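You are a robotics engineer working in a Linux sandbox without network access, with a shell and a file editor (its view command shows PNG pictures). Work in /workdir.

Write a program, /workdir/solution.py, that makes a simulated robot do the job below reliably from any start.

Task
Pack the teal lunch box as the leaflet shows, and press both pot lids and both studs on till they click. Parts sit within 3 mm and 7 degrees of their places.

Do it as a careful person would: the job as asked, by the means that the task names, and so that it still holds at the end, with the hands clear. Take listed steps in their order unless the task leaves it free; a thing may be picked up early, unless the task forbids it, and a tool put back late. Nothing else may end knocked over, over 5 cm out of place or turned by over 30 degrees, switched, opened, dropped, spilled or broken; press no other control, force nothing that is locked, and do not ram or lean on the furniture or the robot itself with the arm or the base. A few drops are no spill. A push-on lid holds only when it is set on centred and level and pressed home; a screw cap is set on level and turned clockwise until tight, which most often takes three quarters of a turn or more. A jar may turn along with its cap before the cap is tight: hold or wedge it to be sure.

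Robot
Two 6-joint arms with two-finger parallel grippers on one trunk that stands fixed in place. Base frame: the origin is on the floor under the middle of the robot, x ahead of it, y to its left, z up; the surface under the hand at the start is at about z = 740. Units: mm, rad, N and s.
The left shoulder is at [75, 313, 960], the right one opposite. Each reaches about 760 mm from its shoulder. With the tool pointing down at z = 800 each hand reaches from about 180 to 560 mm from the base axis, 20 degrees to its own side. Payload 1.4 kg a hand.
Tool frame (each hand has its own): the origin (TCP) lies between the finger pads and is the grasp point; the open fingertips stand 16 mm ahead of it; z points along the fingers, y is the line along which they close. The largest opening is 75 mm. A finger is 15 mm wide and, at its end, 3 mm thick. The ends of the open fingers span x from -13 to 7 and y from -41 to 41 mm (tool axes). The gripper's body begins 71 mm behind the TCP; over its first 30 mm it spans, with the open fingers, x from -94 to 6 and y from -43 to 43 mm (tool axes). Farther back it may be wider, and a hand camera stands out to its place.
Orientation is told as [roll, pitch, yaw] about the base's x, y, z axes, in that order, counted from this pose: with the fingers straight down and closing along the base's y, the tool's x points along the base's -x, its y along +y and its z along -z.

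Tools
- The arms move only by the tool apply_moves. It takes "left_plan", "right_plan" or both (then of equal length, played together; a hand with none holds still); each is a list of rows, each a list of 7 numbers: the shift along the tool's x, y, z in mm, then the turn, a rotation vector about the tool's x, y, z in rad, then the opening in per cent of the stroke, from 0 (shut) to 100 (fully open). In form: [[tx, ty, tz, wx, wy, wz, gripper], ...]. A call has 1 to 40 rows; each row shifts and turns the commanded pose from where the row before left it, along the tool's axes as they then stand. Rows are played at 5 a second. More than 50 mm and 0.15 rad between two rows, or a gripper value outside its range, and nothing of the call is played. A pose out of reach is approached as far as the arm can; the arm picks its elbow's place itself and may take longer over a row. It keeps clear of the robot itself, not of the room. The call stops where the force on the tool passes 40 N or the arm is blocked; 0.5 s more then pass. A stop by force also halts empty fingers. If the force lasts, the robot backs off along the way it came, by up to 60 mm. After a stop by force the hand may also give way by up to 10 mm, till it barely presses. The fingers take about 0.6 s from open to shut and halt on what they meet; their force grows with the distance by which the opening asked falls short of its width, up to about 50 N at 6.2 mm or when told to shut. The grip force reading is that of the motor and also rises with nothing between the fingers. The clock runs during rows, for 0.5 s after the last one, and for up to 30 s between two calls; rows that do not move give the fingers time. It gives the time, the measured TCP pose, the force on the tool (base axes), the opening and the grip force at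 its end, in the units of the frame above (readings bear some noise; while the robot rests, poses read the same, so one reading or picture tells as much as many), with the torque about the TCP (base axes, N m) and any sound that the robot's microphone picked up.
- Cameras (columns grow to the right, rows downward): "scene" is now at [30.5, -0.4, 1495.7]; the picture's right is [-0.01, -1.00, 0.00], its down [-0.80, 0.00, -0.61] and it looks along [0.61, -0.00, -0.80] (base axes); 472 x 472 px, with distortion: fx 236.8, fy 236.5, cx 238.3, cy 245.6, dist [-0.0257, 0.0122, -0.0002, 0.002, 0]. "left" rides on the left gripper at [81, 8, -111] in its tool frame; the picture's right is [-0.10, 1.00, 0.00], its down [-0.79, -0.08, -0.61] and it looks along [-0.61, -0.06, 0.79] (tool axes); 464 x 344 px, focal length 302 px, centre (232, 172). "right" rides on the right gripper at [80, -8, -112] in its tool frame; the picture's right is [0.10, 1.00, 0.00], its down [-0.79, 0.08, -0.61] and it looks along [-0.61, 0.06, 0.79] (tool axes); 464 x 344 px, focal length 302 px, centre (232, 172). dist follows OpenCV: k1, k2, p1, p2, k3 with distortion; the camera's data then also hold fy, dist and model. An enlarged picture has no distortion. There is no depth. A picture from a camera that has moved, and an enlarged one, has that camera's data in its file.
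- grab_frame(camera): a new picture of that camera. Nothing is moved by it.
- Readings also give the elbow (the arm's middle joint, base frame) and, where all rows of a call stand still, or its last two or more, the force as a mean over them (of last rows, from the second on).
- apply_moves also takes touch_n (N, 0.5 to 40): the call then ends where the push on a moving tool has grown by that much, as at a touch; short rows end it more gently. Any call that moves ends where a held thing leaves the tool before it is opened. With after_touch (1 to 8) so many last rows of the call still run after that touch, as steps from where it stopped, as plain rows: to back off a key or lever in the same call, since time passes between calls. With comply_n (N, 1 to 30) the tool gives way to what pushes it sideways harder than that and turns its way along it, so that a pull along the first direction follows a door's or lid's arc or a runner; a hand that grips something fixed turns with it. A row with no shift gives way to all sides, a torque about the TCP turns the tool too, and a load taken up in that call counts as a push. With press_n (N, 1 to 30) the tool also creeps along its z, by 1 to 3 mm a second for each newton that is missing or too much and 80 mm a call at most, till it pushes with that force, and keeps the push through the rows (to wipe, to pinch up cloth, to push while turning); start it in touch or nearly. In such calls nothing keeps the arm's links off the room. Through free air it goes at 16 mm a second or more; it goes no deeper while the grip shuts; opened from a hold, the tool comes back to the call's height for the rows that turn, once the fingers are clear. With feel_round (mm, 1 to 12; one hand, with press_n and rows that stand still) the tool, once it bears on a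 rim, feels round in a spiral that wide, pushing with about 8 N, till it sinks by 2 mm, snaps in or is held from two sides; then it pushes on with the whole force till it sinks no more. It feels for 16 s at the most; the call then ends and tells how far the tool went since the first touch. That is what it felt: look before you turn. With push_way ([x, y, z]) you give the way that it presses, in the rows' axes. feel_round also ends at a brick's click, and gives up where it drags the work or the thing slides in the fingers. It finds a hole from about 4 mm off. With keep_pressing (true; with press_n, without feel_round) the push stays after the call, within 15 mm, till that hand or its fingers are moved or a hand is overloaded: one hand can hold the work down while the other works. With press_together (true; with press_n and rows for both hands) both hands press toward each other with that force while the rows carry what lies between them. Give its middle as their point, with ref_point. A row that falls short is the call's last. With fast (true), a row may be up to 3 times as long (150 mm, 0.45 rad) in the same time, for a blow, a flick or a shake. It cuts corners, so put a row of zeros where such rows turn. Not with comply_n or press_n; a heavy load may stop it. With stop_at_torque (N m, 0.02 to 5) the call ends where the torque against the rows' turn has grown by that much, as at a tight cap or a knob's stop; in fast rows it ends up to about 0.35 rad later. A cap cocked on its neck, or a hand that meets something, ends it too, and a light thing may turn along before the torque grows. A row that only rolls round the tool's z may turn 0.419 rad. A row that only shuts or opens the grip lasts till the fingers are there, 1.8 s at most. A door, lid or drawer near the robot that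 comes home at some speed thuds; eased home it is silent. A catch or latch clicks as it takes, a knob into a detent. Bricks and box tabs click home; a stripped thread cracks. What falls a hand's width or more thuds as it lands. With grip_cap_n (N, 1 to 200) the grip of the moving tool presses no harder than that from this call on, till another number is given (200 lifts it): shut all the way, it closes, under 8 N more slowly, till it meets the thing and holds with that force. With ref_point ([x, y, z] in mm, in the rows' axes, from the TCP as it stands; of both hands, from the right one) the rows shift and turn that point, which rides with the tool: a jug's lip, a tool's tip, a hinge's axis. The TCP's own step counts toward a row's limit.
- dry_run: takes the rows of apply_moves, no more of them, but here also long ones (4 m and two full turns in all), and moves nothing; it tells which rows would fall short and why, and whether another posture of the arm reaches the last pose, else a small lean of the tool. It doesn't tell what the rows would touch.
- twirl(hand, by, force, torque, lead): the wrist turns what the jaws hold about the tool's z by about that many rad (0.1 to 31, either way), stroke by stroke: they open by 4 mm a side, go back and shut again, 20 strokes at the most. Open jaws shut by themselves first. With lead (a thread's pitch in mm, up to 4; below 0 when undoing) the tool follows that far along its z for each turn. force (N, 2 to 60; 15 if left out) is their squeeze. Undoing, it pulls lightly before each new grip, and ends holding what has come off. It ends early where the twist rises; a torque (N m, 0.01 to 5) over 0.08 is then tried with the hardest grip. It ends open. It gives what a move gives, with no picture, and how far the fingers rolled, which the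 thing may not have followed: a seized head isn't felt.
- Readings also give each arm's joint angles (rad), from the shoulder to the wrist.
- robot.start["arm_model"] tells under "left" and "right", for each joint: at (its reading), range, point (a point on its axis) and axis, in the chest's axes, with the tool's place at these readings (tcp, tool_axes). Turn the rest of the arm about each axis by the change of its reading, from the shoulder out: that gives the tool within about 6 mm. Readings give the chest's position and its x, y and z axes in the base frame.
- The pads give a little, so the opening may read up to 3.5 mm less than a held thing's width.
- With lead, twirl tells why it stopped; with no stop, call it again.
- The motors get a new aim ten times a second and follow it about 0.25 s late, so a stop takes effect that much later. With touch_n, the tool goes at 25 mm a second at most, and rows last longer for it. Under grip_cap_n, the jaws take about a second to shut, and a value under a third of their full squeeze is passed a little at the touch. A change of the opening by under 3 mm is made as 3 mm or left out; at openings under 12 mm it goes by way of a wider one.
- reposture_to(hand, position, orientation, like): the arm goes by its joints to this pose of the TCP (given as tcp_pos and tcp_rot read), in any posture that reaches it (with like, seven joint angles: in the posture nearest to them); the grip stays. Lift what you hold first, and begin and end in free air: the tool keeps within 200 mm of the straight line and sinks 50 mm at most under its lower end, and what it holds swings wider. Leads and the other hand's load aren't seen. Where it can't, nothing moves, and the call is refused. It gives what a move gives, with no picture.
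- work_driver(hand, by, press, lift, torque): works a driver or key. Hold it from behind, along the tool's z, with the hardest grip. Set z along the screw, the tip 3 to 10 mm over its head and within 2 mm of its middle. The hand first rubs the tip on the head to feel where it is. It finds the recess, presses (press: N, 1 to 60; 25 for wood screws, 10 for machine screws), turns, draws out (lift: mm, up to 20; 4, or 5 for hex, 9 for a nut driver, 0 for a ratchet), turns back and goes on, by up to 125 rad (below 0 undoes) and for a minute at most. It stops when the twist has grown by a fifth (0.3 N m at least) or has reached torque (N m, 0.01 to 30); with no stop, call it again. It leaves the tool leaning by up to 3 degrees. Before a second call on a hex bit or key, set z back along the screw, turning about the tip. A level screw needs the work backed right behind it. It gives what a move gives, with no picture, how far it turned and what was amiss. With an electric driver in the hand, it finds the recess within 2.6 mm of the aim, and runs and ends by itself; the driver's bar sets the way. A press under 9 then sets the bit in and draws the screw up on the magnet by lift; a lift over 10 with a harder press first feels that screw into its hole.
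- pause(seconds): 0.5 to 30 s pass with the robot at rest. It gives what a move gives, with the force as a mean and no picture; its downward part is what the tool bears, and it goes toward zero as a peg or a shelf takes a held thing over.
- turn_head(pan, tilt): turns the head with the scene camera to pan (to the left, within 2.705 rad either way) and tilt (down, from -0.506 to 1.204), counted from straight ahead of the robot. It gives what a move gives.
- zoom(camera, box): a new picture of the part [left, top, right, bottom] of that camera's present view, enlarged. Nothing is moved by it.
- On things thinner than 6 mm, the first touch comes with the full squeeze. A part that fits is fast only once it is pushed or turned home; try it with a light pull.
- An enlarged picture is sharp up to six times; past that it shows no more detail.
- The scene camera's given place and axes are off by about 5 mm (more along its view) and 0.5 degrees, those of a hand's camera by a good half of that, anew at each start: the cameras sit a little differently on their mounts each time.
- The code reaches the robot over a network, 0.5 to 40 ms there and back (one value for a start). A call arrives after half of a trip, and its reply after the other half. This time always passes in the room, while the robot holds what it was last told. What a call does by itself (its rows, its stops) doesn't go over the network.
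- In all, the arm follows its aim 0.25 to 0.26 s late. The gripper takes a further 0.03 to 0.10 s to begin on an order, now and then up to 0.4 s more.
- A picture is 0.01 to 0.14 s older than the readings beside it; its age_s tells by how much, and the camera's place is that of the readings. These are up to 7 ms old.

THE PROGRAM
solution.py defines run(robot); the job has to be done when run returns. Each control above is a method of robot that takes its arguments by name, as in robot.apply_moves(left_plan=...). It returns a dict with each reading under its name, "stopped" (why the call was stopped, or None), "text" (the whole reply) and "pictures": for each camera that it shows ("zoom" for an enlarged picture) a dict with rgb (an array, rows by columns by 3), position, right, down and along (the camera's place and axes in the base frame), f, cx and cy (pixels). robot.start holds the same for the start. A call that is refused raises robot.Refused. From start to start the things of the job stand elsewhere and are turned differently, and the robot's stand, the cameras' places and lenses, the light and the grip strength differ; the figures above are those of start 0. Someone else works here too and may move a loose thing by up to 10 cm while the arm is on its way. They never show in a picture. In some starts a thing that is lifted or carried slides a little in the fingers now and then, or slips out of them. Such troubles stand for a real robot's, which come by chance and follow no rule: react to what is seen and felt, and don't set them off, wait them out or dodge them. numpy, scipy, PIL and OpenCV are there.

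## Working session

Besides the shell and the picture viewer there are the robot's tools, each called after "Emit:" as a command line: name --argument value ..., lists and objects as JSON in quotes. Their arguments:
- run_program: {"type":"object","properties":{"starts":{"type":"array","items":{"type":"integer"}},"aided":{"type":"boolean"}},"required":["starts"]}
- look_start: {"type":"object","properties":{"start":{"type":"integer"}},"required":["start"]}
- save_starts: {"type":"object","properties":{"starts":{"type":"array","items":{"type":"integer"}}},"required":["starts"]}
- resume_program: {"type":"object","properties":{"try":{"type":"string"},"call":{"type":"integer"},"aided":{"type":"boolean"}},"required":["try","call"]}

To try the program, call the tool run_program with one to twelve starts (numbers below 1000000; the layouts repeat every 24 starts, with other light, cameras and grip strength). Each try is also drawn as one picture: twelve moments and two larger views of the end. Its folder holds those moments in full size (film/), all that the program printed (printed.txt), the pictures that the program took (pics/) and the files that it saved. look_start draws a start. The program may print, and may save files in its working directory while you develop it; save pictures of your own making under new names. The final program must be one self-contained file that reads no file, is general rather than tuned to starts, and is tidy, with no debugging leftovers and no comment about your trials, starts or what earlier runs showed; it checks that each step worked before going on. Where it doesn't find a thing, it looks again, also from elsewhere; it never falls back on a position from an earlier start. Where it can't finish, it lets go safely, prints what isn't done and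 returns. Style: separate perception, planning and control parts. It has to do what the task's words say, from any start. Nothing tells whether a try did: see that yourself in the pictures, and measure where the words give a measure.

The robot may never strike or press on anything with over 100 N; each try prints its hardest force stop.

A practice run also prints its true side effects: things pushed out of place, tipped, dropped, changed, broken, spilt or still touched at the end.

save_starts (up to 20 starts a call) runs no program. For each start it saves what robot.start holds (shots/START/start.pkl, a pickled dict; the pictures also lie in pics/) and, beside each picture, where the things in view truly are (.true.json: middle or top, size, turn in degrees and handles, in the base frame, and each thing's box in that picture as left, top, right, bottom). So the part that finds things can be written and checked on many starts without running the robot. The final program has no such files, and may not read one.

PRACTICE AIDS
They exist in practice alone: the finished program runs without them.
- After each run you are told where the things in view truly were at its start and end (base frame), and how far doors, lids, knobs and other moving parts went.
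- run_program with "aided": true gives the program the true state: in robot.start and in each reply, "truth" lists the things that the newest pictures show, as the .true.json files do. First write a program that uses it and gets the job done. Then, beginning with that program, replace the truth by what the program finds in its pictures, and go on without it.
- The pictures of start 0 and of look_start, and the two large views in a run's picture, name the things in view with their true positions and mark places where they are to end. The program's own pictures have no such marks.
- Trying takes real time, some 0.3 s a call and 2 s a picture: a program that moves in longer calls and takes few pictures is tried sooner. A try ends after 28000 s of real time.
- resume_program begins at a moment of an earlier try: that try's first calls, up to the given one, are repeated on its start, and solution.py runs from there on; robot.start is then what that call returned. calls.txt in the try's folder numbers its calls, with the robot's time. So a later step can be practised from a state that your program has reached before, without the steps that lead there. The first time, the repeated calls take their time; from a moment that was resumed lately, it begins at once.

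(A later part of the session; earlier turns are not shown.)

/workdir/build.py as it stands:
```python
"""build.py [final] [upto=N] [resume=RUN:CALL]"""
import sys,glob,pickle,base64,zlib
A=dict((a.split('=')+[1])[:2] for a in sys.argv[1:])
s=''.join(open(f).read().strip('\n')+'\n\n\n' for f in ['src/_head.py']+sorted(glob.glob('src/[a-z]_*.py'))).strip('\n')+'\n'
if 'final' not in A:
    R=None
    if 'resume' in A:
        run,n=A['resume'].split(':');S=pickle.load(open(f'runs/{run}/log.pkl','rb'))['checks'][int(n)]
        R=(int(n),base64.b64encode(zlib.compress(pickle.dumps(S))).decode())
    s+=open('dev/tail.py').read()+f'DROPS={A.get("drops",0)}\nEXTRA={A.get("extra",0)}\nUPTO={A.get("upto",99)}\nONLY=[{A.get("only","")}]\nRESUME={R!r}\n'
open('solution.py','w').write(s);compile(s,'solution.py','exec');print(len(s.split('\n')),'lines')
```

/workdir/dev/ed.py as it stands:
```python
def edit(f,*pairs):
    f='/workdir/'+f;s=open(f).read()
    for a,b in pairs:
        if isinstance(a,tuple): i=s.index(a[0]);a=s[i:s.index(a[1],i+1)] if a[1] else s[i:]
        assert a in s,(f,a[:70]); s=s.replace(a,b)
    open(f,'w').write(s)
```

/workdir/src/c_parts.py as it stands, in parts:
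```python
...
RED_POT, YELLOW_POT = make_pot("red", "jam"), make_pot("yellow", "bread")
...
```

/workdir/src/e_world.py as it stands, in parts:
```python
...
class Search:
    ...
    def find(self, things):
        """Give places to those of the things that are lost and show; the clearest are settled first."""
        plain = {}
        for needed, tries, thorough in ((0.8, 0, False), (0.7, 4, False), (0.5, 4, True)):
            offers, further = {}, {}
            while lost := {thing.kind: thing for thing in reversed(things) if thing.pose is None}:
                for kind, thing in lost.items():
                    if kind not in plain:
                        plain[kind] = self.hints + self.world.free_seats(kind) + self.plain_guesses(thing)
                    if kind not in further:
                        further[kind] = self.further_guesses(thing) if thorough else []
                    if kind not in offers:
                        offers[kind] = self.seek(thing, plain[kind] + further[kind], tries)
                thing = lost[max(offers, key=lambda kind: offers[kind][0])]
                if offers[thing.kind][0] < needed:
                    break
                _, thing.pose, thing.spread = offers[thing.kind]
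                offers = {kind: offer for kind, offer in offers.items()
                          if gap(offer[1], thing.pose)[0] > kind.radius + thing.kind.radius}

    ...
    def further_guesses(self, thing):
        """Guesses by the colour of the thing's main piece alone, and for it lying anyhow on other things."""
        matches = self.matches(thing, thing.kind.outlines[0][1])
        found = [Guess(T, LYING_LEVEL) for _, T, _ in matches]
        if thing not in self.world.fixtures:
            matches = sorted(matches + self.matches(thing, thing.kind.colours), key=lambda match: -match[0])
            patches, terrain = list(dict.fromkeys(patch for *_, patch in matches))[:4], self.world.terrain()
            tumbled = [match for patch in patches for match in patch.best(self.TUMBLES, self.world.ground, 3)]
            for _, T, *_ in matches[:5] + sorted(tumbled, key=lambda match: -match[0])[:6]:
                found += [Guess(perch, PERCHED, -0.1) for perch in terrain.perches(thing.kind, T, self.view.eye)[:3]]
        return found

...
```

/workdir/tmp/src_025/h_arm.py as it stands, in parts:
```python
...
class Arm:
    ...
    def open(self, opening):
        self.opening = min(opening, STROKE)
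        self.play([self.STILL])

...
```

```bash
cd /workdir; cat src/d_vision.py
```

```text
# ----------------------------------------------------------------------------------------------
# Perception: fitting a thing's outline to a picture
# ----------------------------------------------------------------------------------------------

TABLE_TINT = np.array([180.0, 140.0, 100.0])  # pictures are balanced so that the table has this colour
COLOURS = {  # hue (degrees), saturation and value, each as lowest, highest and the width of the fade beyond
    "teal": ((162, 197, 12), (0.25, 1, 0.12), (0.06, 9, 0.04)),
    "blue": ((201, 224, 6), (0.3, 1, 0.12), (0.25, 9, 0.1)),
    "lime": ((61, 105, 7), (0.45, 1, 0.2), (0.25, 9, 0.1)),
    "green": ((58, 125, 8), (0.42, 1, 0.2), (0.05, 0.75, 0.15)),
    "pale": ((52, 100, 6), (0.13, 0.42, 0.06), (0.35, 9, 0.1)),
    "red": ((-16, 16, 6), (0.4, 1, 0.2), (0.22, 9, 0.1)),
    "jam": ((-22, 8, 6), (0.4, 1, 0.2), (0.2, 9, 0.1)),
    "yellow": ((37, 54, 3), (0.52, 1, 0.16), (0.4, 9, 0.12)),
    "butter": ((34, 54, 2.5), (0.42, 0.6, 0.06), (0.9, 9, 0.08)),
    "brown": ((22, 34, 3), (0.72, 1, 0.14), (0.25, 0.9, 0.1)),
    "bread": ((34, 52, 3.5), (0.22, 0.68, 0.08), (0.4, 9, 0.1)),
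    "crumb": ((34, 52, 2.5), (0.2, 0.42, 0.06), (0.7, 9, 0.1)),
    "glare": ((24, 50, 3), (0.17, 0.3, 0.04), (0.72, 9, 0.08)),
    "ham": ((-15, 20, 4), (0.3, 0.8, 0.1), (0.3, 1.1, 0.1)),
    "wood": ((26, 42, 4), (0.45, 0.9, 0.1), (0.35, 1.1, 0.1)),
    "white": ((-30, 330, 1), (0, 0.22, 0.07), (0.62, 9, 0.15)),
}


def window(x, low, high, fade):
    return np.clip((x - low) / fade + 1, 0, 1) * np.clip((high - x) / fade + 1, 0, 1)


def likeness(rgb, colours):
    """How well (0 to 1) balanced colours fit any of the named ones."""
    hue, saturation, value = cv2.split(cv2.cvtColor(np.float32(rgb) / 255, cv2.COLOR_RGB2HSV))
    channels = (hue + 30) % 360 - 30, saturation, value
    return np.max([np.prod([window(x, *limits) for x, limits in zip(channels, COLOURS[colour])], axis=0)
                   for colour in colours.split()], axis=0)


@cache
def akin(colours, others):
    """Whether two sets of named colours can look the same."""
    return any(all(a[0] < b[1] and b[0] < a[1] for a, b in zip(COLOURS[one], COLOURS[other]))
               for one in colours.split() for other in others.split() if one in COLOURS and other in COLOURS)


def unveiled(profiles):
    """Rows of colours that are seen through the clear lid, as they would be without it."""
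    return (profiles - 0.92 * profiles.min(axis=(1, 2), keepdims=True)) * 2.2


@dataclass(eq=False)
class View:
    """A picture without distortion, and where its camera is believed to be."""
    rgb: np.ndarray
    focal: float
    centre: np.ndarray
    pose: np.ndarray
    in_the_way: list = field(default_factory=list)  # the solids of the robot and its load, placed from the camera

    @property
    def screens(self):
        return [(self.pose @ T, solid, colour) for T, solid, colour in self.in_the_way]

    def screen(self, solids):
        self.in_the_way += [(inverse(self.pose) @ T, solid, colour) for T, solid, colour in solids]

    @property
    def eye(self):
        return self.pose[:3, 3]

    def project(self, points):
        local = (points - self.eye) @ self.pose[:3, :3]
        return local[..., :2] / np.maximum(local[..., 2:], 1.0) * self.focal + self.centre, local[..., 2]

    def in_front(self, corners):
        """Of a convex piece, the part that lies in front of the camera."""
        depth = (corners - self.eye) @ self.pose[:3, 2] - 25.0
        front = depth > 0
        a, b = corners[front, None], corners[None, ~front]
        share = depth[front, None] / (depth[front, None] - depth[None, ~front])
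        return np.vstack([corners[front], (a + (b - a) * share[..., None]).reshape(-1, 3)])

    def rays(self, pixels):
        """The steps along the pixels' lines of sight for one unit of depth."""
        flat = (np.asarray(pixels, float) - self.centre) / self.focal
        return flat @ self.pose[:3, :2].T + self.pose[:3, 2]

    def at_level(self, pixels, level):
        rays = self.rays(pixels)
        return self.eye + rays * (level - self.eye[2]) / np.minimum(rays[..., 2:], -1e-3)

    def density(self, pixel):
        """Pixels to a millimetre, for a thing on the table that shows there."""
        return self.focal / self.project(self.at_level(pixel, TABLE + 20))[1]

    def covers(self, pixels, border=4):
        return ((pixels > border) & (pixels < np.array(self.rgb.shape[1::-1]) - border)).all(axis=-1)

    def sample(self, pixels):
        return cv2.remap(self.rgb, np.float32(pixels - 0.5), None, cv2.INTER_LINEAR, borderMode=cv2.BORDER_REPLICATE)


def placed_solids(kind, T):
    return [(T, solid, colour) for solid, colour in kind.solids]


def robot_solids(pieces, T=np.eye(4)):
    return [(T, Solid(piece), "robot") for piece in pieces]


def in_line(view, solids, middle, radius):
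    """Those of the solids that may overlap a ball in the picture."""
    if not solids:
        return []
    offsets = np.array([T[:3, :3] @ solid.centre + T[:3, 3] for T, solid, _ in solids] + [middle]) - view.eye
    sizes = np.array([solid.radius for _, solid, _ in solids] + [radius]) + 20
    cones = np.arcsin(np.minimum(sizes / np.linalg.norm(offsets, axis=1), 1))
    apart = np.arccos(np.clip(unit(offsets[:-1]) @ unit(offsets[-1]), -1, 1))
    return list(itertools.compress(solids, apart < cones[:-1] + cones[-1]))


def first_met(view, solids, points, margin=0.0, clear=False):
    """The colour of the first opaque (or clear) solid on each line of sight, and its distance over the point's."""
    colours, shares = np.full(len(points), "", object), np.full(len(points), np.inf)
    rays = unit(points - view.eye)
    for T, solid, colour in (item for item in solids if (item[2] == "clear") == clear):
        offset = apply(T, solid.centre) - view.eye
        near = np.flatnonzero(offset @ offset - (rays @ offset) ** 2 < (solid.radius + margin + 1) ** 2)
        if len(near):
            back = inverse(T)
            share = solid.entry(apply(back, view.eye), apply(back, points[near]), margin)
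            first = share < shares[near]
            colours[near[first]], shares[near[first]] = colour, share[first]
    return colours, shares


def contour(view, corners, spacing):
    """Points along the outline of a convex piece as the camera sees it, and their outward normals in the picture."""
    corners = view.in_front(corners)
    pixels, depth = view.project(corners)
    hull = cv2.convexHull(np.float32(pixels), returnPoints=False).ravel() if len(corners) else []
    if len(hull) < 3:
        return np.zeros((0, 3)), np.zeros((0, 2))
    following = np.roll(hull, -1)
    sides = pixels[following] - pixels[hull]
    lengths = np.linalg.norm(sides, axis=1)
    ends = np.cumsum(lengths)
    run = np.arange(spacing / 2, ends[-1], spacing)
    side = np.searchsorted(ends, run)
    a, b, share = hull[side], following[side], 1 - (ends[side] - run) / lengths[side]
    share = (share * depth[a] / (share * depth[a] + (1 - share) * depth[b]))[:, None]
    return corners[a] * (1 - share) + corners[b] * share, unit(sides[side, ::-1] * (1, -1))


class Edges:
    """The edge points that a thing in a given pose should show, and what the picture has across each of them."""

    def __init__(self, view, kind, T, others, coarse=False):
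        self.view = view
        scale = view.focal / max(view.project(T[:3, 3])[1], 50.0)
        spacing = np.clip(kind.radius * scale / 12, 2.5, 7.0)
        outlines = [(*contour(view, apply(T, corners), spacing), colour, style)
                    for corners, colour, style in kind.outlines if style in ("outer", "crease") or not coarse]
        points, normals = (np.vstack([outline[k] for outline in outlines]) for k in (0, 1))
        colours, styles = (np.repeat([outline[k] for outline in outlines], [len(o[0]) for o in outlines])
                           for k in (2, 3))
        pixels, depth = view.project(points)
        outer = styles == "outer"
        beside = view.eye + view.rays(pixels + 0.8 * normals * outer[:, None]) * (depth[:, None] - 1.5)
        keep, blends = view.covers(pixels), np.zeros(len(points), bool)  # blends: a like colour lies behind
        own, screens = placed_solids(kind, T), view.screens
        for solids, margin in ((screens, 1.5), (own, -0.2), (others, 0.3)):
            met, share = first_met(view, solids, beside[keep], margin)
            blends[keep] |= outer[keep] & np.fromiter(map(akin, met, colours[keep]), bool)
            keep[keep] = (share > 1) & ~((met == colours[keep]) & outer[keep] & (solids is own))
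        if len({colour for _, colour in kind.solids}) > 1:  # a piece of which a mere sliver shows has no clear edge
            met, _ = first_met(view, own, view.eye + view.rays(pixels - 3 * normals)[keep])
            keep[keep] = met == colours[keep]
        self.pixels, self.normals, self.colours, self.styles, self.blends = (
            a[keep] for a in (pixels, normals, colours, styles, blends))
        self.veiled = first_met(view, screens + own + others, beside[keep], clear=True)[1] < 1
        self.scale, self.unlit = scale, None  # unlit: too dark to tell, once it is measured
        across = self.normals @ view.pose[:3, :2].T
        lean = np.sum(self.normals * (self.pixels - view.centre), axis=1, keepdims=True) / view.focal
        gradient = (across - lean * view.pose[:3, 2]) * view.focal / depth[keep, None]
        self.jacobian = np.c_[gradient, np.cross(points[keep] - T[:3, 3], gradient)]  # pixels per nudge of T

    def __len__(self):
        return len(self.pixels)

    def measure(self, reach):
        """Offsets across each edge point (pixels), and how much each of them looks like that edge (0 to 1)."""
        steps = np.arange(-int(2 * reach) - 7, int(2 * reach) + 8) / 2
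        lines = self.pixels[:, None] + steps[:, None] * self.normals[:, None]
        along = self.normals[:, None, ::-1] * (1, -1)
        profile = sum(self.view.sample(lines + k * along) for k in (-1.2, 0, 1.2)) / 3
        self.unlit = profile[:, len(steps) // 2 - 6:len(steps) // 2 + 7].max(axis=(1, 2)) < 50
        profile[self.veiled] = unveiled(profile[self.veiled])
        slope = 2 * gaussian_filter1d(profile, 1.4, axis=1, order=1)
        inner, outer = (sum(np.roll(profile, way * k, axis=1) for k in (3, 4, 5, 6)) / 4 for way in (1, -1))
        strength, match = np.linalg.norm(slope, axis=2), np.zeros(profile.shape[:2])
        for colour, style in set(zip(self.colours, self.styles)):
            rows = (self.colours == colour) & (self.styles == style)
            if colour == "black":
                match[rows] = window(inner[rows].max(2) / (outer[rows].max(2) + 1), 0, 0.62, 0.15) * window(
                    np.ptp(inner[rows], axis=2), 0, 45, 15) * window(outer[rows].max(2), 70, 999, 25)
                continue
            inside = likeness(inner[rows], colour)
            outside = likeness(outer[rows], colour.replace("bread glare", "crumb glare"))  # shaded wood is like bread
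            if style == "outer":
                match[rows] = inside * (1 - np.where(self.blends[rows, None], 0.3, 0.8) * outside)
            elif style == "crease":
                match[rows] = inside
            else:
                match[rows] = inside * outside
                strength[rows] = np.maximum(slope[rows].sum(axis=2) * (-0.55 if style == "bright" else 0.55), 0)
        before, after = np.roll(strength, 1, axis=1), np.roll(strength, -1, axis=1)
        peak = (strength >= before) & (strength > after)
        offsets = steps + 0.25 * (before - after) / np.minimum(before - 2 * strength + after, -1e-6) * peak
        score = peak * match * window(strength, 5, 999, 3.5) * (0.6 + 0.4 * np.minimum(strength / 25, 1))
        return offsets[:, 7:-7], score[:, 7:-7]


@dataclass(eq=False)
class Fit:
    """A pose fitted to a picture. The picture's cost of a nudge x of it is x.information.x - 2 pull.x."""
    pose: np.ndarray
    quality: float = 0.0  # the share of its edge points that the picture bears out
    count: int = 0
    information: np.ndarray = None
    pull: np.ndarray = None
    surprise: float = 0.0  # its squared distance from the expected pose, in deviations

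    @property
    def support(self):
        """The edge points that it explains beyond chance, less a toll for being unlikely."""
        return (self.quality - 0.2) * self.count - 4 * np.log1p(self.surprise / 4)

    @property
    def sound(self):
        """Whether it is taken for the thing; the more edge points, the smaller a share of them will do."""
        return self.quality > min(0.5, 0.33 + 17 / (self.count + 1))


def fit_outline(view, kind, expected, spread, others, start=None):
    """The likeliest pose of a thing, given the picture and a prior of that mean and covariance."""
    T, stiffness = expected if start is None else start, np.linalg.inv(spread)
    others, reach = in_line(view, others, T[:3, 3], kind.radius), None
    for _ in range(6):
        edges = Edges(view, kind, T, others, coarse=reach is None or reach > 6)
        if len(edges) < 10:
            return Fit(T, count=len(edges))
        J, rows = edges.jacobian, np.arange(len(edges))
        finest = max(1.5, 0.7 * edges.scale)
        reach = reach or np.clip(2.5 * np.sqrt(np.sum(J @ spread * J, axis=1).mean()), 2 * finest, 24)
        offsets, score = edges.measure(reach + 1)
        step, drift = np.zeros(6), difference(T, expected)
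        for width in np.maximum(reach * np.array([0.7, 0.55, 0.4, 0.3]), 0.6 * finest):
            misses = offsets - (J @ step)[:, None]
            best = (score * np.exp(-0.5 * (misses / width) ** 2)).argmax(axis=1)
            offset, miss, found = offsets[rows, best], misses[rows, best], score[rows, best]
            weight = found / (1 + (2 * miss / width) ** 2) / (0.7 * width) ** 2
            information = J.T @ (J * weight[:, None])
            step = np.linalg.solve(information + stiffness, J.T @ (weight * offset) - stiffness @ drift)
        T, miss = nudged(T, step), offset - J @ step
        if reach <= finest:
            break
        reach = max(reach / 2, finest)
    borne_out = window(found, 0.35, 1, 0.25) * window(np.abs(miss), 0, 0.45 * finest, 0.45 * finest)
    share = np.where(edges.unlit, 0.15, np.where(edges.blends | (edges.styles != "outer"), 0.4, 1.0))
    drift = difference(T, expected)
    return Fit(T, borne_out @ share / (share.sum() + 3), len(edges), information, J.T @ (weight * miss),
               drift @ stiffness @ drift)


def best_fit(view, kind, expected, spread, others, tries):
    """Fit from the expected pose and, while that leaves doubt, from so many other likely poses."""
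    best, chance = fit_outline(view, kind, expected, spread, others), np.random.default_rng(0)
    for k in range(tries if best.count >= 10 else 0):
        if best.quality < 0.8:
            start = nudged(best.pose if k % 2 else expected, chance.multivariate_normal(np.zeros(6), 0.4 * spread))
            best = max(best, fit_outline(view, kind, expected, spread, others, start), key=lambda fit: fit.support)
    return best


def silhouette(view, kind, T, shape, origin=(0, 0), scale=1.0, own=False):
    """A mask of the thing in a part of the picture; with own, less the wooden pieces."""
    mask = np.zeros(shape, np.uint8)
    for corners, colour, style in kind.outlines:
        pixels, _ = view.project(view.in_front(apply(T, corners)))
        if style == "outer" and len(pixels) and np.ptp(corners, axis=0).all():
            hull = cv2.convexHull(np.int32(((pixels - origin) * scale - 0.5) * 8))
            cv2.fillConvexPoly(mask, hull, int(not own or colour != "wood"), shift=3)
    return mask


def blobs_of(view, kind, evidence):
    """Patches in a map of a thing's colours that are large enough for it, as their middles and half sizes."""
    mask = cv2.morphologyEx(np.uint8(evidence > 0.5), cv2.MORPH_OPEN, np.ones((3, 3), np.uint8))
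    _, labels, stats, middles = cv2.connectedComponentsWithStats(mask)
    for label, (left, top, width, height, area) in enumerate(stats[1:], 1):
        density = view.density(middles[label])
        least = 0.25 * np.prod(sorted(kind.size)[:2]) * density ** 2
        if area > least:
            pixels = np.argwhere(labels[top:top + height, left:left + width] == label)[:, ::-1]
            parts = np.ceil(np.array([width, height]) / (3.2 * kind.radius * density))  # one that is too large is split
            cells = np.int32(pixels * parts / (width, height)) @ (1, 1000)
            for part in (pixels[cells == cell] + (left, top) for cell in np.unique(cells)):
                if len(part) > least:
                    yield (part.min(axis=0) + part.max(axis=0)) / 2, np.ptp(part, axis=0) / 2


class Patch:
    """The part of a map of a thing's colours about one blob, to be matched with the thing's silhouettes."""

    def __init__(self, view, kind, evidence, middle, extent):
        self.view, self.kind, self.middle, density = view, kind, middle, view.density(middle)
        self.scale = min(1.0, 44 / (np.sqrt(np.prod(sorted(kind.size)[1:])) * density))
        self.half = int(1.25 * kind.radius * density * self.scale) + 4
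        size = np.int32(2 * (extent * self.scale + 1.3 * self.half)) + 1
        self.origin = middle - size / 2 / self.scale
        M = np.c_[np.eye(2) * self.scale, -self.origin * self.scale + (self.scale - 1) / 2]
        self.map = cv2.warpAffine(cv2.blur(evidence, (int(1 / self.scale + 0.5),) * 2), M, tuple(size))

    def match(self, turned, ground):
        """How well the thing matches in that turn, and its pose on the ground where it matches best."""
        view, half, height = self.view, self.half, self.kind.standing(turned, 0)[2, 3]
        spot = view.at_level(self.middle, ground(view.at_level(self.middle, TABLE + height)) + height)
        inside = silhouette(view, self.kind, pose(turned[:3, :3], spot), (2 * half,) * 2,
                            self.middle - half / self.scale, self.scale, own=True)
        around = cv2.dilate(inside, np.ones((7, 7), np.uint8)) - inside
        template = np.float32(inside / max(inside.sum(), 1) - 0.8 * around / max(around.sum(), 1))
        _, score, _, corner = cv2.minMaxLoc(cv2.matchTemplate(self.map, template, cv2.TM_CCORR))
        pixel = self.origin + (np.array(corner) + half) / self.scale
        return score, pose(turned[:3, :3], view.at_level(pixel, ground(view.at_level(pixel, spot[2])) + height))

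    def best(self, turns, ground, count):
        """The best matches among those turns that are unlike each other, as (score, pose)."""
        found = []
        for score, T in sorted((self.match(turned, ground) for turned in turns), key=lambda match: -match[0]):
            if score > 0.15 and len(found) < count and all(gap(T, self.kind.likest(U, T))[1] > 25 for _, U in found):
                found.append((score, T))
        return found

    def resting(self, ground):
        """The best matches for each way of resting."""
        kind, found = self.kind, []
        for rest in kind.rests:
            span = 360 / kind.sides if abs(rest[2, 2]) > 0.5 else 180 if kind.two_way else 360
            found += self.best([spin(EZ, yaw) @ rest for yaw in np.arange(0, span, 10 if span > 20 else 20)], ground, 2)
        return found
```

```bash
cd /workdir; cat dev/sv2.py; cat src/f_eyes.py; cat tmp/drops.txt
```

```text
"""sv2.py RUN[:n]... : redo a survey (first one by default), compare with truth"""
from rp import *
import time
for a in sys.argv[1:]:
    if '=' in a or a in('v','show'): continue
    name,_,n=a.partition(':');R=Run(name);n=int(n) if n else min(k for k in R.looks if R.looks[k]['hand']=='scene')
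    t0=time.process_time();j,v=R.redo(n);dt=time.process_time()-t0;W=j.world
    truth={}
    for k in range(n,j.robot.n+1):
        for u in R.calls[k].get('truth') or []: truth[(u['name'],tuple(u['centre']))]=u
    j.robot.truth=list(truth.values());out=[]
    for t in W.loose():
        if t.pose is None: out.append(short(t)+':LOST');continue
        e=error(t,t.pose);m=re.search(r'ERR\[(.*)\] tilt (\d+)/(\S+)',e)
        if m and t.kind is not STUD or m and np.linalg.norm(np.array(m[1].split(),float))<40:
            d=np.array(m[1].split(),float);tt=float(m[3]);tilt=np.degrees(np.arccos(np.clip(t.pose[2,2],-1,1)))
            if t.kind.two_way: tilt,tt=min(tilt,180-tilt),min(tt,180-tt)
            if np.linalg.norm(d)>(4.5) or abs(tilt-tt)>5 or 'v' in sys.argv: out.append(f'{short(t)}:{d.round()} {tilt:.0f}/{tt:.0f}')
    print(a,'%.0fs'%dt,' '.join(out),flush=True)
    if 'show' in sys.argv: cv2.imwrite('../tmp/a.png',draw(v,[(t.kind,t.pose,W.solids(but=t)) for t in W.known()],globals(),1)[:,:,::-1])


# ----------------------------------------------------------------------------------------------
# Perception: taking pictures and learning from them
# ----------------------------------------------------------------------------------------------

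PINCH = 9.0  # how far ahead of the TCP the pads bear
HELD = spread_of((1.5, 0.6, 1.5), (2, 1, 2))  # about the pads, in the tool's axes
TURNED = spread_of(0, (0, 3, 0))  # more, for what lay aslant or has met an edge
SLID = spread_of((4, 1, 4), (3, 10, 3))


class Eyes:
    def __init__(self, robot, world):
        self.robot, self.world = robot, world
        self.head = Mount(spread_of((0.01, 0.01, 8), (0.6, 0.6, 0.001)))  # its other errors merely shift the frame
        self.tints = {camera: [] for camera in ("scene", *HANDS)}
        self.overview, self.last = None, None  # the scene camera's plain view, and the newest near view
        self.fits = {}  # of the things in that view
        self.missed = set()  # things that a hand's picture should have shown, since the last survey
        self.unclear = set()  # things that were missed though they had not moved

    def view(self, camera, picture, mount):
        """A picture with its colours balanced and its camera placed."""
        rgb, tints = picture["rgb"], self.tints[camera]
        tint = table_tint(rgb[:, rgb.shape[1] // 4:-rgb.shape[1] // 4] if camera == "scene" else rgb)
        tints += [] if tint is None else [tint]
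        gain = TABLE_TINT / np.median(tints, axis=0) if tints else 1.0
        view = View(np.float32(rgb * gain), picture["f"], np.array([picture["cx"], picture["cy"]]),
                    mount.camera(mount.state))
        view.screen(robot_solids([PLATFORM]))
        return view

    def face_table(self):
        self.robot.turn_head(pan=0.0, tilt=1.0)
        picture = self.robot.grab_frame(camera="scene")["pictures"]["scene"]
        self.overview = View(picture["rgb"], picture["f"], np.array([picture["cx"], picture["cy"]]), given_pose(picture))

    def enlarged(self, points, times):
        """One picture of the scene camera, enlarged so many times, that takes in all the points."""
        side = len(self.overview.rgb)
        pixels, size = self.overview.project(points)[0].clip(0, side), int(side / times)
        starts = []
        for low, high in zip(pixels.min(axis=0), pixels.max(axis=0)):
            count = max(int(np.ceil((high - low - 8) / (size - 8))), 1)
            firsts = np.linspace(low, high - size, count) if count > 1 else np.array([(low + high - size) / 2])
            starts.append([int(first) for first in firsts.clip(0, side - size)])
        picture = stitch([self.robot.zoom(camera="scene", box=[u, v, u + size, v + size])["pictures"]["zoom"]
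                          for v in starts[1] for u in starts[0]])
        self.head.given = given_pose(picture)
        return self.view("scene", picture, self.head)

    def survey(self):
        """Check all places from above, and search for what is lost. The arms must be out of the way."""
        world, view = self.world, self.enlarged(block((140, 780), (-620, 720), (TABLE, TABLE + 50)), 3.75)
        if not world.known():
            for thing in world.fixtures:  # one by one, as the bare board's outline also fits the other
                Search(world, view, spread_of((0, 0, 10), 0.6)).find([thing])
            for thing in world.known():
                thing.pose, thing.spread = thing.kind.standing(levelled(thing.pose), TABLE), LYING_FLAT
        for thing in world.known():
            thing.spread = thing.spread + 2 * JOGGED
        for thing, fit in world.follow(view, self.head, world.known()).items():
            if fit.count > 25 and fit.quality < 0.3:
                thing.lose(thing.pose)
        self.unclear |= self.missed & set(world.known())
        self.missed = set()
        Search(world, view).find(world.lost())

    def inspect(self, thing):
        """Look closely from above at a thing, or at the box if it is there. Gives the things that are borne out."""
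        box = self.world.box
        subject = box if box.pose is not None and gap(box.pose, thing.pose)[0] < box.kind.radius + 10 else thing
        return self.learn(self.enlarged(apply(subject.pose, subject.kind.corners), 5.6), self.head)

    def look(self, arm, gauge=False, partner=None, grip=True):
        """Learn from a hand's picture, in which a partner's hand may show. Gives the things that it bears out."""
        mount = arm.mount
        picture = self.robot.grab_frame(camera=arm.hand)["pictures"][arm.hand]
        mount.arrive(mount.kinematics.joints(given_pose(picture) @ inverse(arm.given_eye)))
        view = self.view(arm.hand, picture, mount)
        if gauge:
            self.gauge(view, mount)
        tool, seen = view.pose @ inverse(mount.eye), set()
        view.screen(robot_solids([PALM, *fingers(arm.gape)], tool))
        if partner is not None:
            view.screen(robot_solids([PALM, CAMERA, *fingers(partner.gape)], partner.pose))
        if arm.load is not None:
            seen |= {arm.load} if grip and self.follow_load(view, tool, arm.load, arm.width) else set()
            view.screen(placed_solids(arm.load.kind, tool @ arm.load.grip))
        return seen | self.learn(view, mount)

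    def learn(self, view, mount):
        fits = self.world.follow(view, mount, self.in_sight(view))
        self.missed |= {thing for thing, fit in fits.items() if fit.count > 70 and fit.quality < 0.2} - self.unclear
        self.last, self.fits = view, fits
        return {thing for thing, fit in fits.items() if fit.sound}

    def in_sight(self, view):
        """The known things that are near and in a picture, the best landmarks first."""
        def nearness(thing):
            pixels, _ = view.project(view.in_front(apply(thing.pose, thing.kind.corners)))
            inside = (len(pixels) and (pixels.max(axis=0) > 20).all()
                      and (pixels.min(axis=0) < np.array(view.rgb.shape[1::-1]) - 20).all())
            return np.linalg.norm(thing.pose[:3, 3] - view.eye) - thing.kind.radius if inside else np.inf

        near = sorted((thing for thing in self.world.known() if nearness(thing) < view.focal), key=nearness)[:9]
        return sorted(near, key=lambda thing: thing is not self.world.box)

    def gauge(self, view, mount):
        """Refine the camera's place on the tool from the outline of the open fingers."""
        alone = View(view.rgb, view.focal, view.centre, mount.eye)
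        alone.screen(robot_solids([PALM, *fingers(STROKE, (7, 8, 10))]))
        fit = best_fit(alone, FINGERTIPS, np.eye(4), mount.eye_spread, [], 6)
        if fit.quality > 0.4:
            mount.eye = inverse(fit.pose) @ mount.eye
            mount.eye_spread = np.linalg.inv(np.linalg.inv(mount.eye_spread) + 0.1 * fit.information)
            view.pose = mount.camera(mount.state)

    def follow_load(self, view, tool, thing, opening):
        """Refine how a thing sits in the fingers. Tells whether it is seen there."""
        kind, expected, pinch = thing.kind, tool @ thing.grip, apply(tool, PINCH * EZ)
        if kind.soft:
            kind = kind.squashed(thing.grip[1, :3], np.clip((opening + 0.3) / thing.width, 0.7, 1))
        A = lever(expected[:3, 3] - pinch) @ block_diag(tool[:3, :3], tool[:3, :3])
        down, others = np.r_[tool[:3, 1] * tool[2, 1] - EZ, 0, 0, 0], self.world.solids()  # the way it would slide
        spread, slack = A @ (thing.spread + 0.03 * HELD) @ A.T, A @ SLID @ A.T + 50 * np.outer(down, down)
        fit = best_fit(view, kind, expected, A @ (HELD + thing.spread) @ A.T / 1.5, others, 3)
        if fit.quality < 0.7:
            slid = best_fit(view, kind, nudged(expected, 5 * down), slack, others, 16)
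            gripped = (np.abs(apply(inverse(slid.pose), pinch)) < np.array(kind.size) / 2 + 6).all()
            if gripped and slid.sound and slid.support > fit.support + 0.12 * fit.count:
                fit, spread = slid, spread + slack
        if fit.quality < 0.35:
            return False
        T, after, misfit = blended(expected, spread, fit)
        if misfit > 20:
            T, after, _ = blended(expected, spread + slack, fit)
        thing.grip, thing.spread = inverse(tool) @ T, np.linalg.solve(A, np.linalg.solve(A, after).T)
        return True


def blended(expected, spread, fit):
    """The pose and spread that agree best with a prior and a fit, and how far those disagree.

    The errors of an outline's points are not independent, and are larger where few of them are borne out.
    """
    trust, stiffness = 0.003 + 0.05 * window(fit.quality, 0.85, 1, 0.45) ** 2, np.linalg.inv(spread)
    offset, after = difference(expected, fit.pose), np.linalg.inv(trust * fit.information + stiffness)
    step = after @ (trust * fit.pull + stiffness @ offset)
    return nudged(fit.pose, step), after, offset @ stiffness @ (offset - step)
025_start25:125 025_start25:169 025_start25:302 025_start25:533 025_start25:806 025_start27:130 025_start27:179 025_start27:338 025_start27:390 025_start32:129 025_start32:269 025_start32:517 025_start33:293 025_start33:586 025_start33:639 025_start33:759 
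```

```bash
cd /workdir; cat src/c_parts.py
```

```text
# ----------------------------------------------------------------------------------------------
# The parts, as convex pieces in their own axes (mm)
# ----------------------------------------------------------------------------------------------

TABLE = 740.0
ROUND = 24  # a round part is treated as having this many like sides


@dataclass(eq=False)
class Kind:
    """Shape, colours and handling of one kind of thing."""
    name: str
    size: tuple  # of the block or cylinder about the origin that the fingers take
    colours: str  # the names of those that its surface shows
    sides: int = 2  # how many turns about z leave it looking the same
    two_way: bool = True  # the same upside down
    topples: bool = True  # may lie on its side or its top
    squeeze: float = 25.0  # N
    outlines: list = field(default_factory=list)  # (corners, colour, style of the edge)
    solids: list = field(default_factory=list)  # (Solid, colour)
    seats: list = field(default_factory=list)  # (kind, pose) of what it is made to hold

    def solid(self, corners, colour=None):
        self.solids.append((Solid(corners), colour))
        return self

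    def outline(self, corners, colour, style="outer"):
        self.outlines.append((corners, colour, style))
        return self

    def piece(self, corners, colour):
        return self.solid(corners, colour).outline(corners, colour)

    def joined(self, parts):
        """The kind of thing that this one makes with other kinds in their poses on it."""
        whole = replace(self, outlines=list(self.outlines), solids=list(self.solids))
        for kind, T in parts:
            whole.outlines += [(apply(T, corners), colour, style) for corners, colour, style in kind.outlines]
            whole.solids += [(Solid(apply(T, solid.corners)), colour) for solid, colour in kind.solids]
        return whole

    def squashed(self, axis, share):
        """The same, pressed to a share of its width along an axis."""
        return replace(self, outlines=[], solids=[]).joined([(self, pose(np.eye(3) - (1 - share) * np.outer(axis, axis)))])

    @cached_property
    def corners(self):
        points = np.vstack([solid.corners for solid, _ in self.solids])
        return points[ConvexHull(points).vertices]

    @cached_property
    def skin(self):
        return np.vstack([surface_points(solid.corners, np.clip(self.radius / 8, 5, 10)) for solid, _ in self.solids])

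    @property
    def soft(self):
        return self.squeeze == GENTLE

    @cached_property
    def radius(self):
        return np.linalg.norm(self.corners, axis=1).max()

    @cached_property
    def symmetries(self):
        return np.array([spin(EZ, 360 * k / self.sides) @ spin(EX, flip)
                         for flip in (0, 180)[:1 + self.two_way] for k in range(self.sides)])

    @cached_property
    def rests(self):
        """The ways in which it can lie on a level top, upright first."""
        lying = [spin(EX, 90)] + [spin(EY, 90)] * (self.sides == 2) + [spin(EX, 180)] * (not self.two_way)
        return [T for T in [np.eye(4)] + lying * self.topples if self.steadiness(T) > 0.1]

    def steadiness(self, T):
        """Its least width over its height, in a pose."""
        sizes = np.ptp(apply(T, self.corners), axis=0)
        return sizes[:2].min() / sizes[2]

    def standing(self, T, level):
        """T raised or lowered so that the thing's lowest point is at that level."""
        return raised(T, level - apply(T, self.corners)[:, 2].min())

    def likest(self, goal, T):
        """Of all poses in which the thing looks as it does at the goal, the nearest to T."""
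        goal = max(goal @ self.symmetries, key=lambda other: np.sum(other[:3, :3] * T[:3, :3]))
        return pose(turn_onto(T[:3, 2], goal[:3, 2]) @ T[:3, :3], goal[:3, 3]) if self.sides == ROUND else goal


def brick(name, size, colour, edge, **traits):
    return Kind(name, size, colour, **traits).piece(block(*map(both, size), edge), colour)


def drum(name, width, height, colour, edge, **traits):
    kind = Kind(name, (width, width, height), colour, sides=ROUND, **traits)
    return kind.piece(cylinder(width / 2, both(height), edge, count=36), colour)


def make_sandwich():
    kind = Kind("sandwich", (52, 52, 46), "crumb ham green", sides=4, squeeze=GENTLE)
    kind.piece(block(both(51), both(51), both(12), 2.0), "bread glare")
    for way in (-1, 1):
        kind.piece(block(both(51), both(51), sorted((way * 11, way * 23)), 3.1), "bread glare")
        kind.piece(np.vstack([rectangle(both(width), both(width), way * z, 1.0)
                              for width, z in ((53, 6.2), (53, 7.8), (52, 10.7))]), "ham green")
        kind.outline(rectangle(both(49.4), both(49.4), way * 22.15, 2.2), "bread glare", "crease")
    return kind


def make_flapjack():
    kind = Kind("flapjack", (48, 32, 43), "brown", two_way=False, squeeze=GENTLE)
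    return kind.piece(block(*map(both, kind.size), 3.0), "brown crumb")


def make_cucumber():
    kind = drum("cucumber", 34.7, 44, "green pale", 0.0, squeeze=GENTLE)
    return kind.outline(ring(15.7, 22.05), "pale").outline(ring(15.7, -22.05), "pale")


def make_pot(colour, filling):
    kind = Kind(colour + " pot", (52, 52, 42), f"{colour} {filling}", ROUND, two_way=False, topples=False, squeeze=15.0)
    kind.piece(np.vstack([ring(26, 21), ring(24.7, -20), ring(23.7, -21)]), colour)
    return kind.outline(ring(24.3, 21.05), kind.colours, "crease")


def make_pot_lid(colour):
    return drum(colour + " pot lid", 58, 12, colour, 0.8, two_way=False, topples=False, squeeze=35.0)


def make_stud():
    kind = Kind("stud", (20, 20, 20), "lime", sides=ROUND, two_way=False, squeeze=40.0)
    kind.piece(np.vstack([ring(r, z, 24) for r, z in ((10.5, 3), (10.5, 7.6), (7.5, 9.1), (3, 10))]), "lime green")
    kind.piece(cylinder(9.3, (-10, 3), count=24), "lime green")
    return kind.outline(ring(4.5, -10.05, 24), "lime", "dark")


def make_lid():
    """The clear lid; its origin is in the middle of the handle's bar."""
    kind = Kind("clear lid", (68.7, 13.2, 11.2), "lime", two_way=False, topples=False, squeeze=45.0)
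    kind.piece(block(both(69.8), both(13.6), both(11.6), 3.3), "lime")
    kind.solid(block(both(217), both(146), (-LID_DROP, -19.6)), "clear")
    for way in (-1, 1):
        kind.piece(block(sorted((way * 25.1, way * 34.9)), both(13.6), (-19.6, -4.6), 1.0), "lime")
        kind.piece(cylinder(12, (-LID_DROP, EYELET - LID_DROP), centre=(way * PEG_X, 0), count=24), "lime")
    return kind


def make_box():
    """The lunch box; its origin is on the table under its middle, and x points to the pots' end."""
    kind = Kind("lunch box", (217.8, 146, RIM), "teal", sides=1, two_way=False, topples=False)
    shell = [rectangle(both(217.8 - 2 * inset), both(146 - 2 * inset), z, 6.0)
             for z, inset in ((0, 7), (0.9, 3.5), (3.5, 0.9), (7, 0), (RIM - 1.2, 0), (RIM, 1.2))]
    kind.outline(np.vstack(shell), "teal")
    kind.outline(rectangle(both(211.9), both(140.6), RIM, 1.0), "teal", "dark")
    kind.solid(block(both(215), both(144), (0, FLOOR)), "teal")
    for x in (-41.9, -22.9, 42.1):
        kind.solid(block((x - 1.4, x + 1.4), both(141), (0, PARTITION)), "teal")
        kind.outline(rectangle((x - 1.4, x + 1.4), both(142), PARTITION), "teal", "bright")
    for way in (-1, 1):
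        kind.solid(block(sorted((way * 105.9, way * 108.8)), both(144), (0, RIM)), "teal")
        kind.solid(block(both(215), sorted((way * 70.3, way * 73)), (0, RIM)), "teal")
        kind.piece(block(sorted((way * 107.6, way * 135)), both(27.4), (RIM - 5, RIM), 1.0, 1.5), "teal")
        kind.piece(np.vstack([cylinder(3.9, (RIM, PEG - 2), centre=(way * PEG_X, 0), count=16),
                              ring(2.6, PEG, 16, (way * PEG_X, 0))]), "teal")
        kind.outline(ring(30.3, COLLAR, centre=(POT_X, way * POT_Y)), "teal", "bright")
        kind.outline(ring(26.5, COLLAR, centre=(POT_X, way * POT_Y)), "teal", "dark")
        rings = np.array([ring(r, z, 10, (POT_X, way * POT_Y)) for r in (27.9, 30.3) for z in (FLOOR, COLLAR)])
        for k in range(10):
            kind.solid(rings[:, (k - 1, k)].reshape(-1, 3), "teal")
    return kind


def make_board(name, sides):
    kind = Kind(name, (308.6, 228, BOARD), "white", sides=sides, two_way=False, topples=False)
    return kind.piece(block(both(308.6), both(228), (0, BOARD), 1.0), "white")


def make_food_board():
    """The board with the dividers' rack and the ice pack's stand."""
    kind = make_board("food board", sides=1)
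    kind.piece(block((75.5, 149.2), (3.8, 96.2), (BOARD, 22.8)), "wood")
    kind.piece(block((-134.4, 15.2), (74.8, 102), (BOARD, 20.5)), "wood")
    kind.seats = [(DIVIDER, shift(112, y, 35)) for y in (15, 50, 85)] + [(ICE_PACK, shift(-60, 88.5, 35))]
    return kind


GENTLE = 3.5  # N, a squeeze that leaves no dent in soft food
FLOOR, COLLAR, PARTITION, RIM, PEG = 4.0, 15.6, 32.4, 34.0, 49.7  # heights in the box
BOARD, PEG_X, POT_X, POT_Y, LID_DROP, EYELET = 10.0, 122.1, 74.7, 35.0, 50.4, 3.8

DIVIDER = brick("divider", (60, 2.8, 49.4), "lime", 0.8)
ICE_PACK = brick("ice pack", (137.5, 14.8, 50), "blue", 3.0, squeeze=40.0)
CHEESE = brick("cheese", (48, 32, 44), "yellow butter", 2.0, squeeze=GENTLE)
SANDWICH, CUCUMBER, FLAPJACK = make_sandwich(), make_cucumber(), make_flapjack()
RED_POT, YELLOW_POT = make_pot("red", "jam"), make_pot("yellow", "bread")
RED_LID, YELLOW_LID = make_pot_lid("red"), make_pot_lid("yellow")
STUD, CLEAR_LID, BOX = make_stud(), make_lid(), make_box()
FOOD_BOARD, LID_BOARD = make_food_board(), make_board("lid board", sides=2)


@dataclass(eq=False)
class Seat:
    """The place of one part, in the box or on the part in another seat."""
    kind: Kind
    pose: np.ndarray
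    entry: float = 0.0  # of a close fit: how far above its place the part is first guided
    snap: float = 0.0  # of a push fit: how far above its place it begins to bear
    base: "Seat" = None

    def __str__(self):
        return self.kind.name

    @property
    def place(self):
        """Its pose in the box."""
        return self.pose if self.base is None else self.base.pose @ self.pose


def seat_in_box(kind, x, y, entry=0.0, yaw=0.0, level=FLOOR, snap=0.0):
    return Seat(kind, kind.standing(shift(x, y, 0) @ spin(EZ, yaw), level), entry, snap)


POTS = [seat_in_box(kind, POT_X, y, entry=11.6) for kind, y in ((RED_POT, -POT_Y), (YELLOW_POT, POT_Y))]
CONTENTS = [
    *(seat_in_box(DIVIDER, x, y, entry=30) for x, y in ((-74.6, 0), (9.6, 24), (9.6, -24))),
    seat_in_box(ICE_PACK, -32.4, 0, entry=30, yaw=90),
    *(seat_in_box(SANDWICH, -74.5, y) for y in (36.8, -36.8)),
    *(seat_in_box(kind, 9.6, y) for kind, y in ((CHEESE, -48), (CUCUMBER, 0), (FLAPJACK, 48))),
    *POTS,
    *(Seat(lid, shift(0, 0, 18), 9.0, 2.0, pot) for lid, pot in zip((RED_LID, YELLOW_LID), POTS)),
]
LEAFLET = CONTENTS + [
    seat_in_box(CLEAR_LID, 0, 0, entry=16, level=RIM),
    *(seat_in_box(STUD, x, 0, entry=12, level=RIM + EYELET, snap=4.0) for x in (-PEG_X, PEG_X)),
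]

COUNTER = np.array([(x, y, z) for z in (TABLE, 905) for x, y in (  # the kitchen's worktop, from the table's middle
    (500, -532), (20, -532), (-55, -550), (-112, -585), (-152, -650), (-175, -760), (-175, -1200), (500, -1200))])
PLATFORM = block((-200, 152), (-480, 480), (815, 895))  # the slab that carries the arms

# A finger from tip to root, in the tool's axes: z, least x, most x, inner face, outer face (y beyond the opening).
FINGER = np.array([(16, -3.5, 5.35, 0.2, 2.05), (14.5, -4.1, 6.15, -0.35, 2.65), (11, -5.4, 4.95, -0.9, 4.05),
                   (6, -10.4, 4.9, -0.75, 5.0), (0, -16.5, 4.9, -0.55, 6.05), (-8, -24.2, 5.2, 0.0, 7.15),
                   (-14, -29.4, 5.9, 0.3, 8.35), (-22, -35.9, 6.1, 0.7, 11.6), (-32, -44, 6.1, 1.1, 15.7),
                   (-42, -52.2, 5.75, 1.55, 20.4), (-50, -58.8, 4.55, 1.9, 24.4)])
PALM = block((-94, 7), both(128), (-135, -52))
CAMERA = np.vstack([rectangle((0, x), both(44), z) for x, z in ((84, -94), (104, -120), (104, -135))])
WRIST = cylinder(45, (-215, -135), centre=(-44, 0), count=12)
STROKE = 75.0


def fingers(width, slices=(0, 2, 4, 6, 8, 10)):
    """The pieces of both fingers between those slices, at an opening."""
    return [np.array([(x, way * (width / 2 + y), z) for z, x0, x1, y0, y1 in FINGER[first:last + 1]
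                      for x in (x0, x1) for y in (y0, y1)])
            for way in (-1, 1) for first, last in itertools.pairwise(slices)]


def make_fingertips():
    kind = Kind("fingertips", (60, STROKE, 40), "black")
    for piece in fingers(STROKE, range(8)):
        kind.piece(piece, "black")
    return kind


FINGERTIPS = make_fingertips()
```

```bash
cd /workdir; sed -n '/def search/,/^def table_tint/p' tmp/src_025/e_world.py | head -90
```

```text
    def search(self, view, things, doubt=np.zeros((6, 6)), hints=()):
        """Look all over a picture for those of the things that are lost; the clearest are settled first."""
        size = view.rgb.shape[1::-1]
        spots = view.at_level(np.mgrid[3:size[0]:6, 3:size[1]:6].T, TABLE + 15)
        hidden = (first_met(view, view.screens, spots.reshape(-1, 3))[1] < 1).reshape(spots.shape[:2])
        masks = [cv2.resize(np.float32(mask), size) > 0.5 for mask in (self.on_table(spots, 40), hidden)]
        guesses = {}
        for needed in (0.8, 0.62, 0.5):
            for thing in things:
                if thing.pose is None:
                    if thing.kind not in guesses:
                        guesses[thing.kind] = [*hints, *self.guesses(view, thing, *masks)]
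                    self.seek(view, thing, guesses[thing.kind], needed, doubt)

    def guesses(self, view, thing, region, hidden):
        """Poses worth trying for a lost thing."""
        for other in self.known():
            if other not in self.fixtures or thing in self.fixtures:
                hidden = hidden | (silhouette(view, other.kind, other.pose, region.shape) > 0)
        evidence = np.where(hidden, 0.4, region * likeness(cv2.GaussianBlur(view.rgb, (0, 0), 0.7), thing.kind.colours))
        ground = (lambda _: TABLE) if thing in self.fixtures else self.ground
        found = [Guess(T, LYING_LEVEL) for _, T in likely_poses(view, thing.kind, np.float32(evidence), ground)
                 if self.on_table(T[:3, 3])]
        return [Guess(board.pose @ seat, SEATED, 0.25) for board in self.boards if board.pose is not None
                for meant, seat in board.kind.seats if meant is thing.kind] + found[:4 + 6 * len(self.loose(thing.kind))]

    def seek(self, view, thing, guesses, needed, doubt):
        kind, others, best, tries = thing.kind, self.solids(), needed, 0 if needed > 0.7 else 4
        for guess, spread, credit in guesses:
            if self.overlaps(kind, guess, True):
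                continue
            fit = best_fit(view, kind, guess, spread + doubt, others, tries)
            score = fit.quality + credit * (fit.quality > 0.45)
            steps = [self.ground(guess[:3, 3], way * kind.radius) for way in (-1, 1)]
            if thing not in self.fixtures and spread is LYING_LEVEL and 0.15 < fit.quality < 0.95:
                askew = best_fit(view, kind, kind.standing(guess, np.mean(steps)), LYING_ANYHOW + doubt, others, tries)
                handicap = 0.05 if steps[0] < steps[1] and slant(askew.pose) > 5 else 0.25
                if askew.quality - handicap > score or self.overlaps(kind, fit.pose, False):
                    fit, spread, score = askew, LYING_ANYHOW, askew.quality - 0.03
                    fit.pose = self.grounded(kind, fit.pose, view.eye)
            if score > best and not self.overlaps(kind, fit.pose, spread is not LYING_LEVEL):
                best, thing.pose = score, fit.pose
                thing.spread = np.linalg.inv(np.linalg.inv(spread) + 0.05 * fit.information)
            if best > 0.92 and thing not in self.fixtures:
                break

    def grounded(self, kind, T, eye):
        """T moved along the line of sight till the thing's lowest corner rests on what is under it."""
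        lowest, ray = min(apply(T, kind.corners), key=lambda corner: corner[2]), unit(T[:3, 3] - eye)
        return shift(*ray * np.clip((self.ground(lowest, -2.0) - lowest[2]) / ray[2], -12, 12)) @ T

    def on_table(self, points, margin=0.0):
        half = 680 if self.box.pose is None else 600
        return (np.abs(points[..., 0] - 440) < 310 + margin) & (np.abs(points[..., 1] - self.middle[1]) < half + margin)

    def overlaps(self, kind, T, but_boards):
        """Whether a thing in that pose would be well inside another."""
        middle = kind.corners.mean(axis=0)
        core = apply(T, middle + np.vstack([share * (kind.corners - middle) for share in (0, 0.4, 0.75)]))
        return any(solid.distance(apply(inverse(other.pose), core)).min() < -1.0 for other in self.known()
                   if not (but_boards and other in self.boards) for solid, _ in other.kind.solids)


def table_tint(rgb):
```

```bash
cd /workdir; python3 - <<'E'
exec(open('dev/ed.py').read())
edit('src/e_world.py',
("((0.8, 0, False), (0.7, 4, False), (0.5, 4, True))","((0.8, 0, False), (0.58, 4, False), (0.5, 4, True))"),
("        if thing not in self.world.fixtures:\n            matches = sorted","        if thing not in self.world.fixtures and thing.kind not in (RED_POT, YELLOW_POT):\n            matches = sorted"))
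E
export OMP_NUM_THREADS=1; python3 build.py >/dev/null; cd dev; (python3 sv2.py 026_start{48..57} > ../tmp/o1 2>&1 & python3 sv2.py 026_start{58..59} 025_start33 025_start27 025_start25:533 025_start25:806 025_start32:129 025_start32:517 025_start27:179 > ../tmp/o2 2>&1; wait); cat ../tmp/o1 ../tmp/o2
```

```text
026_start48 22s 
026_start49 17s 
026_start50 24s yelpotlid:[-0.  1.  1.] 6/16
026_start51 18s fla:[-1. -0.  1.] 180/0 san0:[-1.  2.  6.] 25/13
026_start52 20s 
026_start53 14s san1:[0. 3. 8.] 32/11
026_start54 21s 
026_start55 14s 
026_start56 27s stu1:[ 0. -0.  1.] 90/180
026_start57 16s 
026_start58 14s 
026_start59 19s 
025_start33 19s fla:[ 1. -0.  1.] 180/0 san0:[2. 3. 5.] 24/12
025_start27 20s fla:[ 0. -0.  1.] 180/0
025_start25:533 1s redpotlid:[-5.  0.  6.] 2/0 stu1:[-4.  2.  0.] 0/0
025_start25:806 14s clelid:[-10.  -0.  13.] 6/7 div0:LOST stu1:[-5.  2.  0.] 0/0
025_start32:129 2s icepac:[ 6.  0. 12.] 90/90
025_start32:517 4s redpotlid:[-3. -1.  6.] 3/0
025_start27:179 6s 
```

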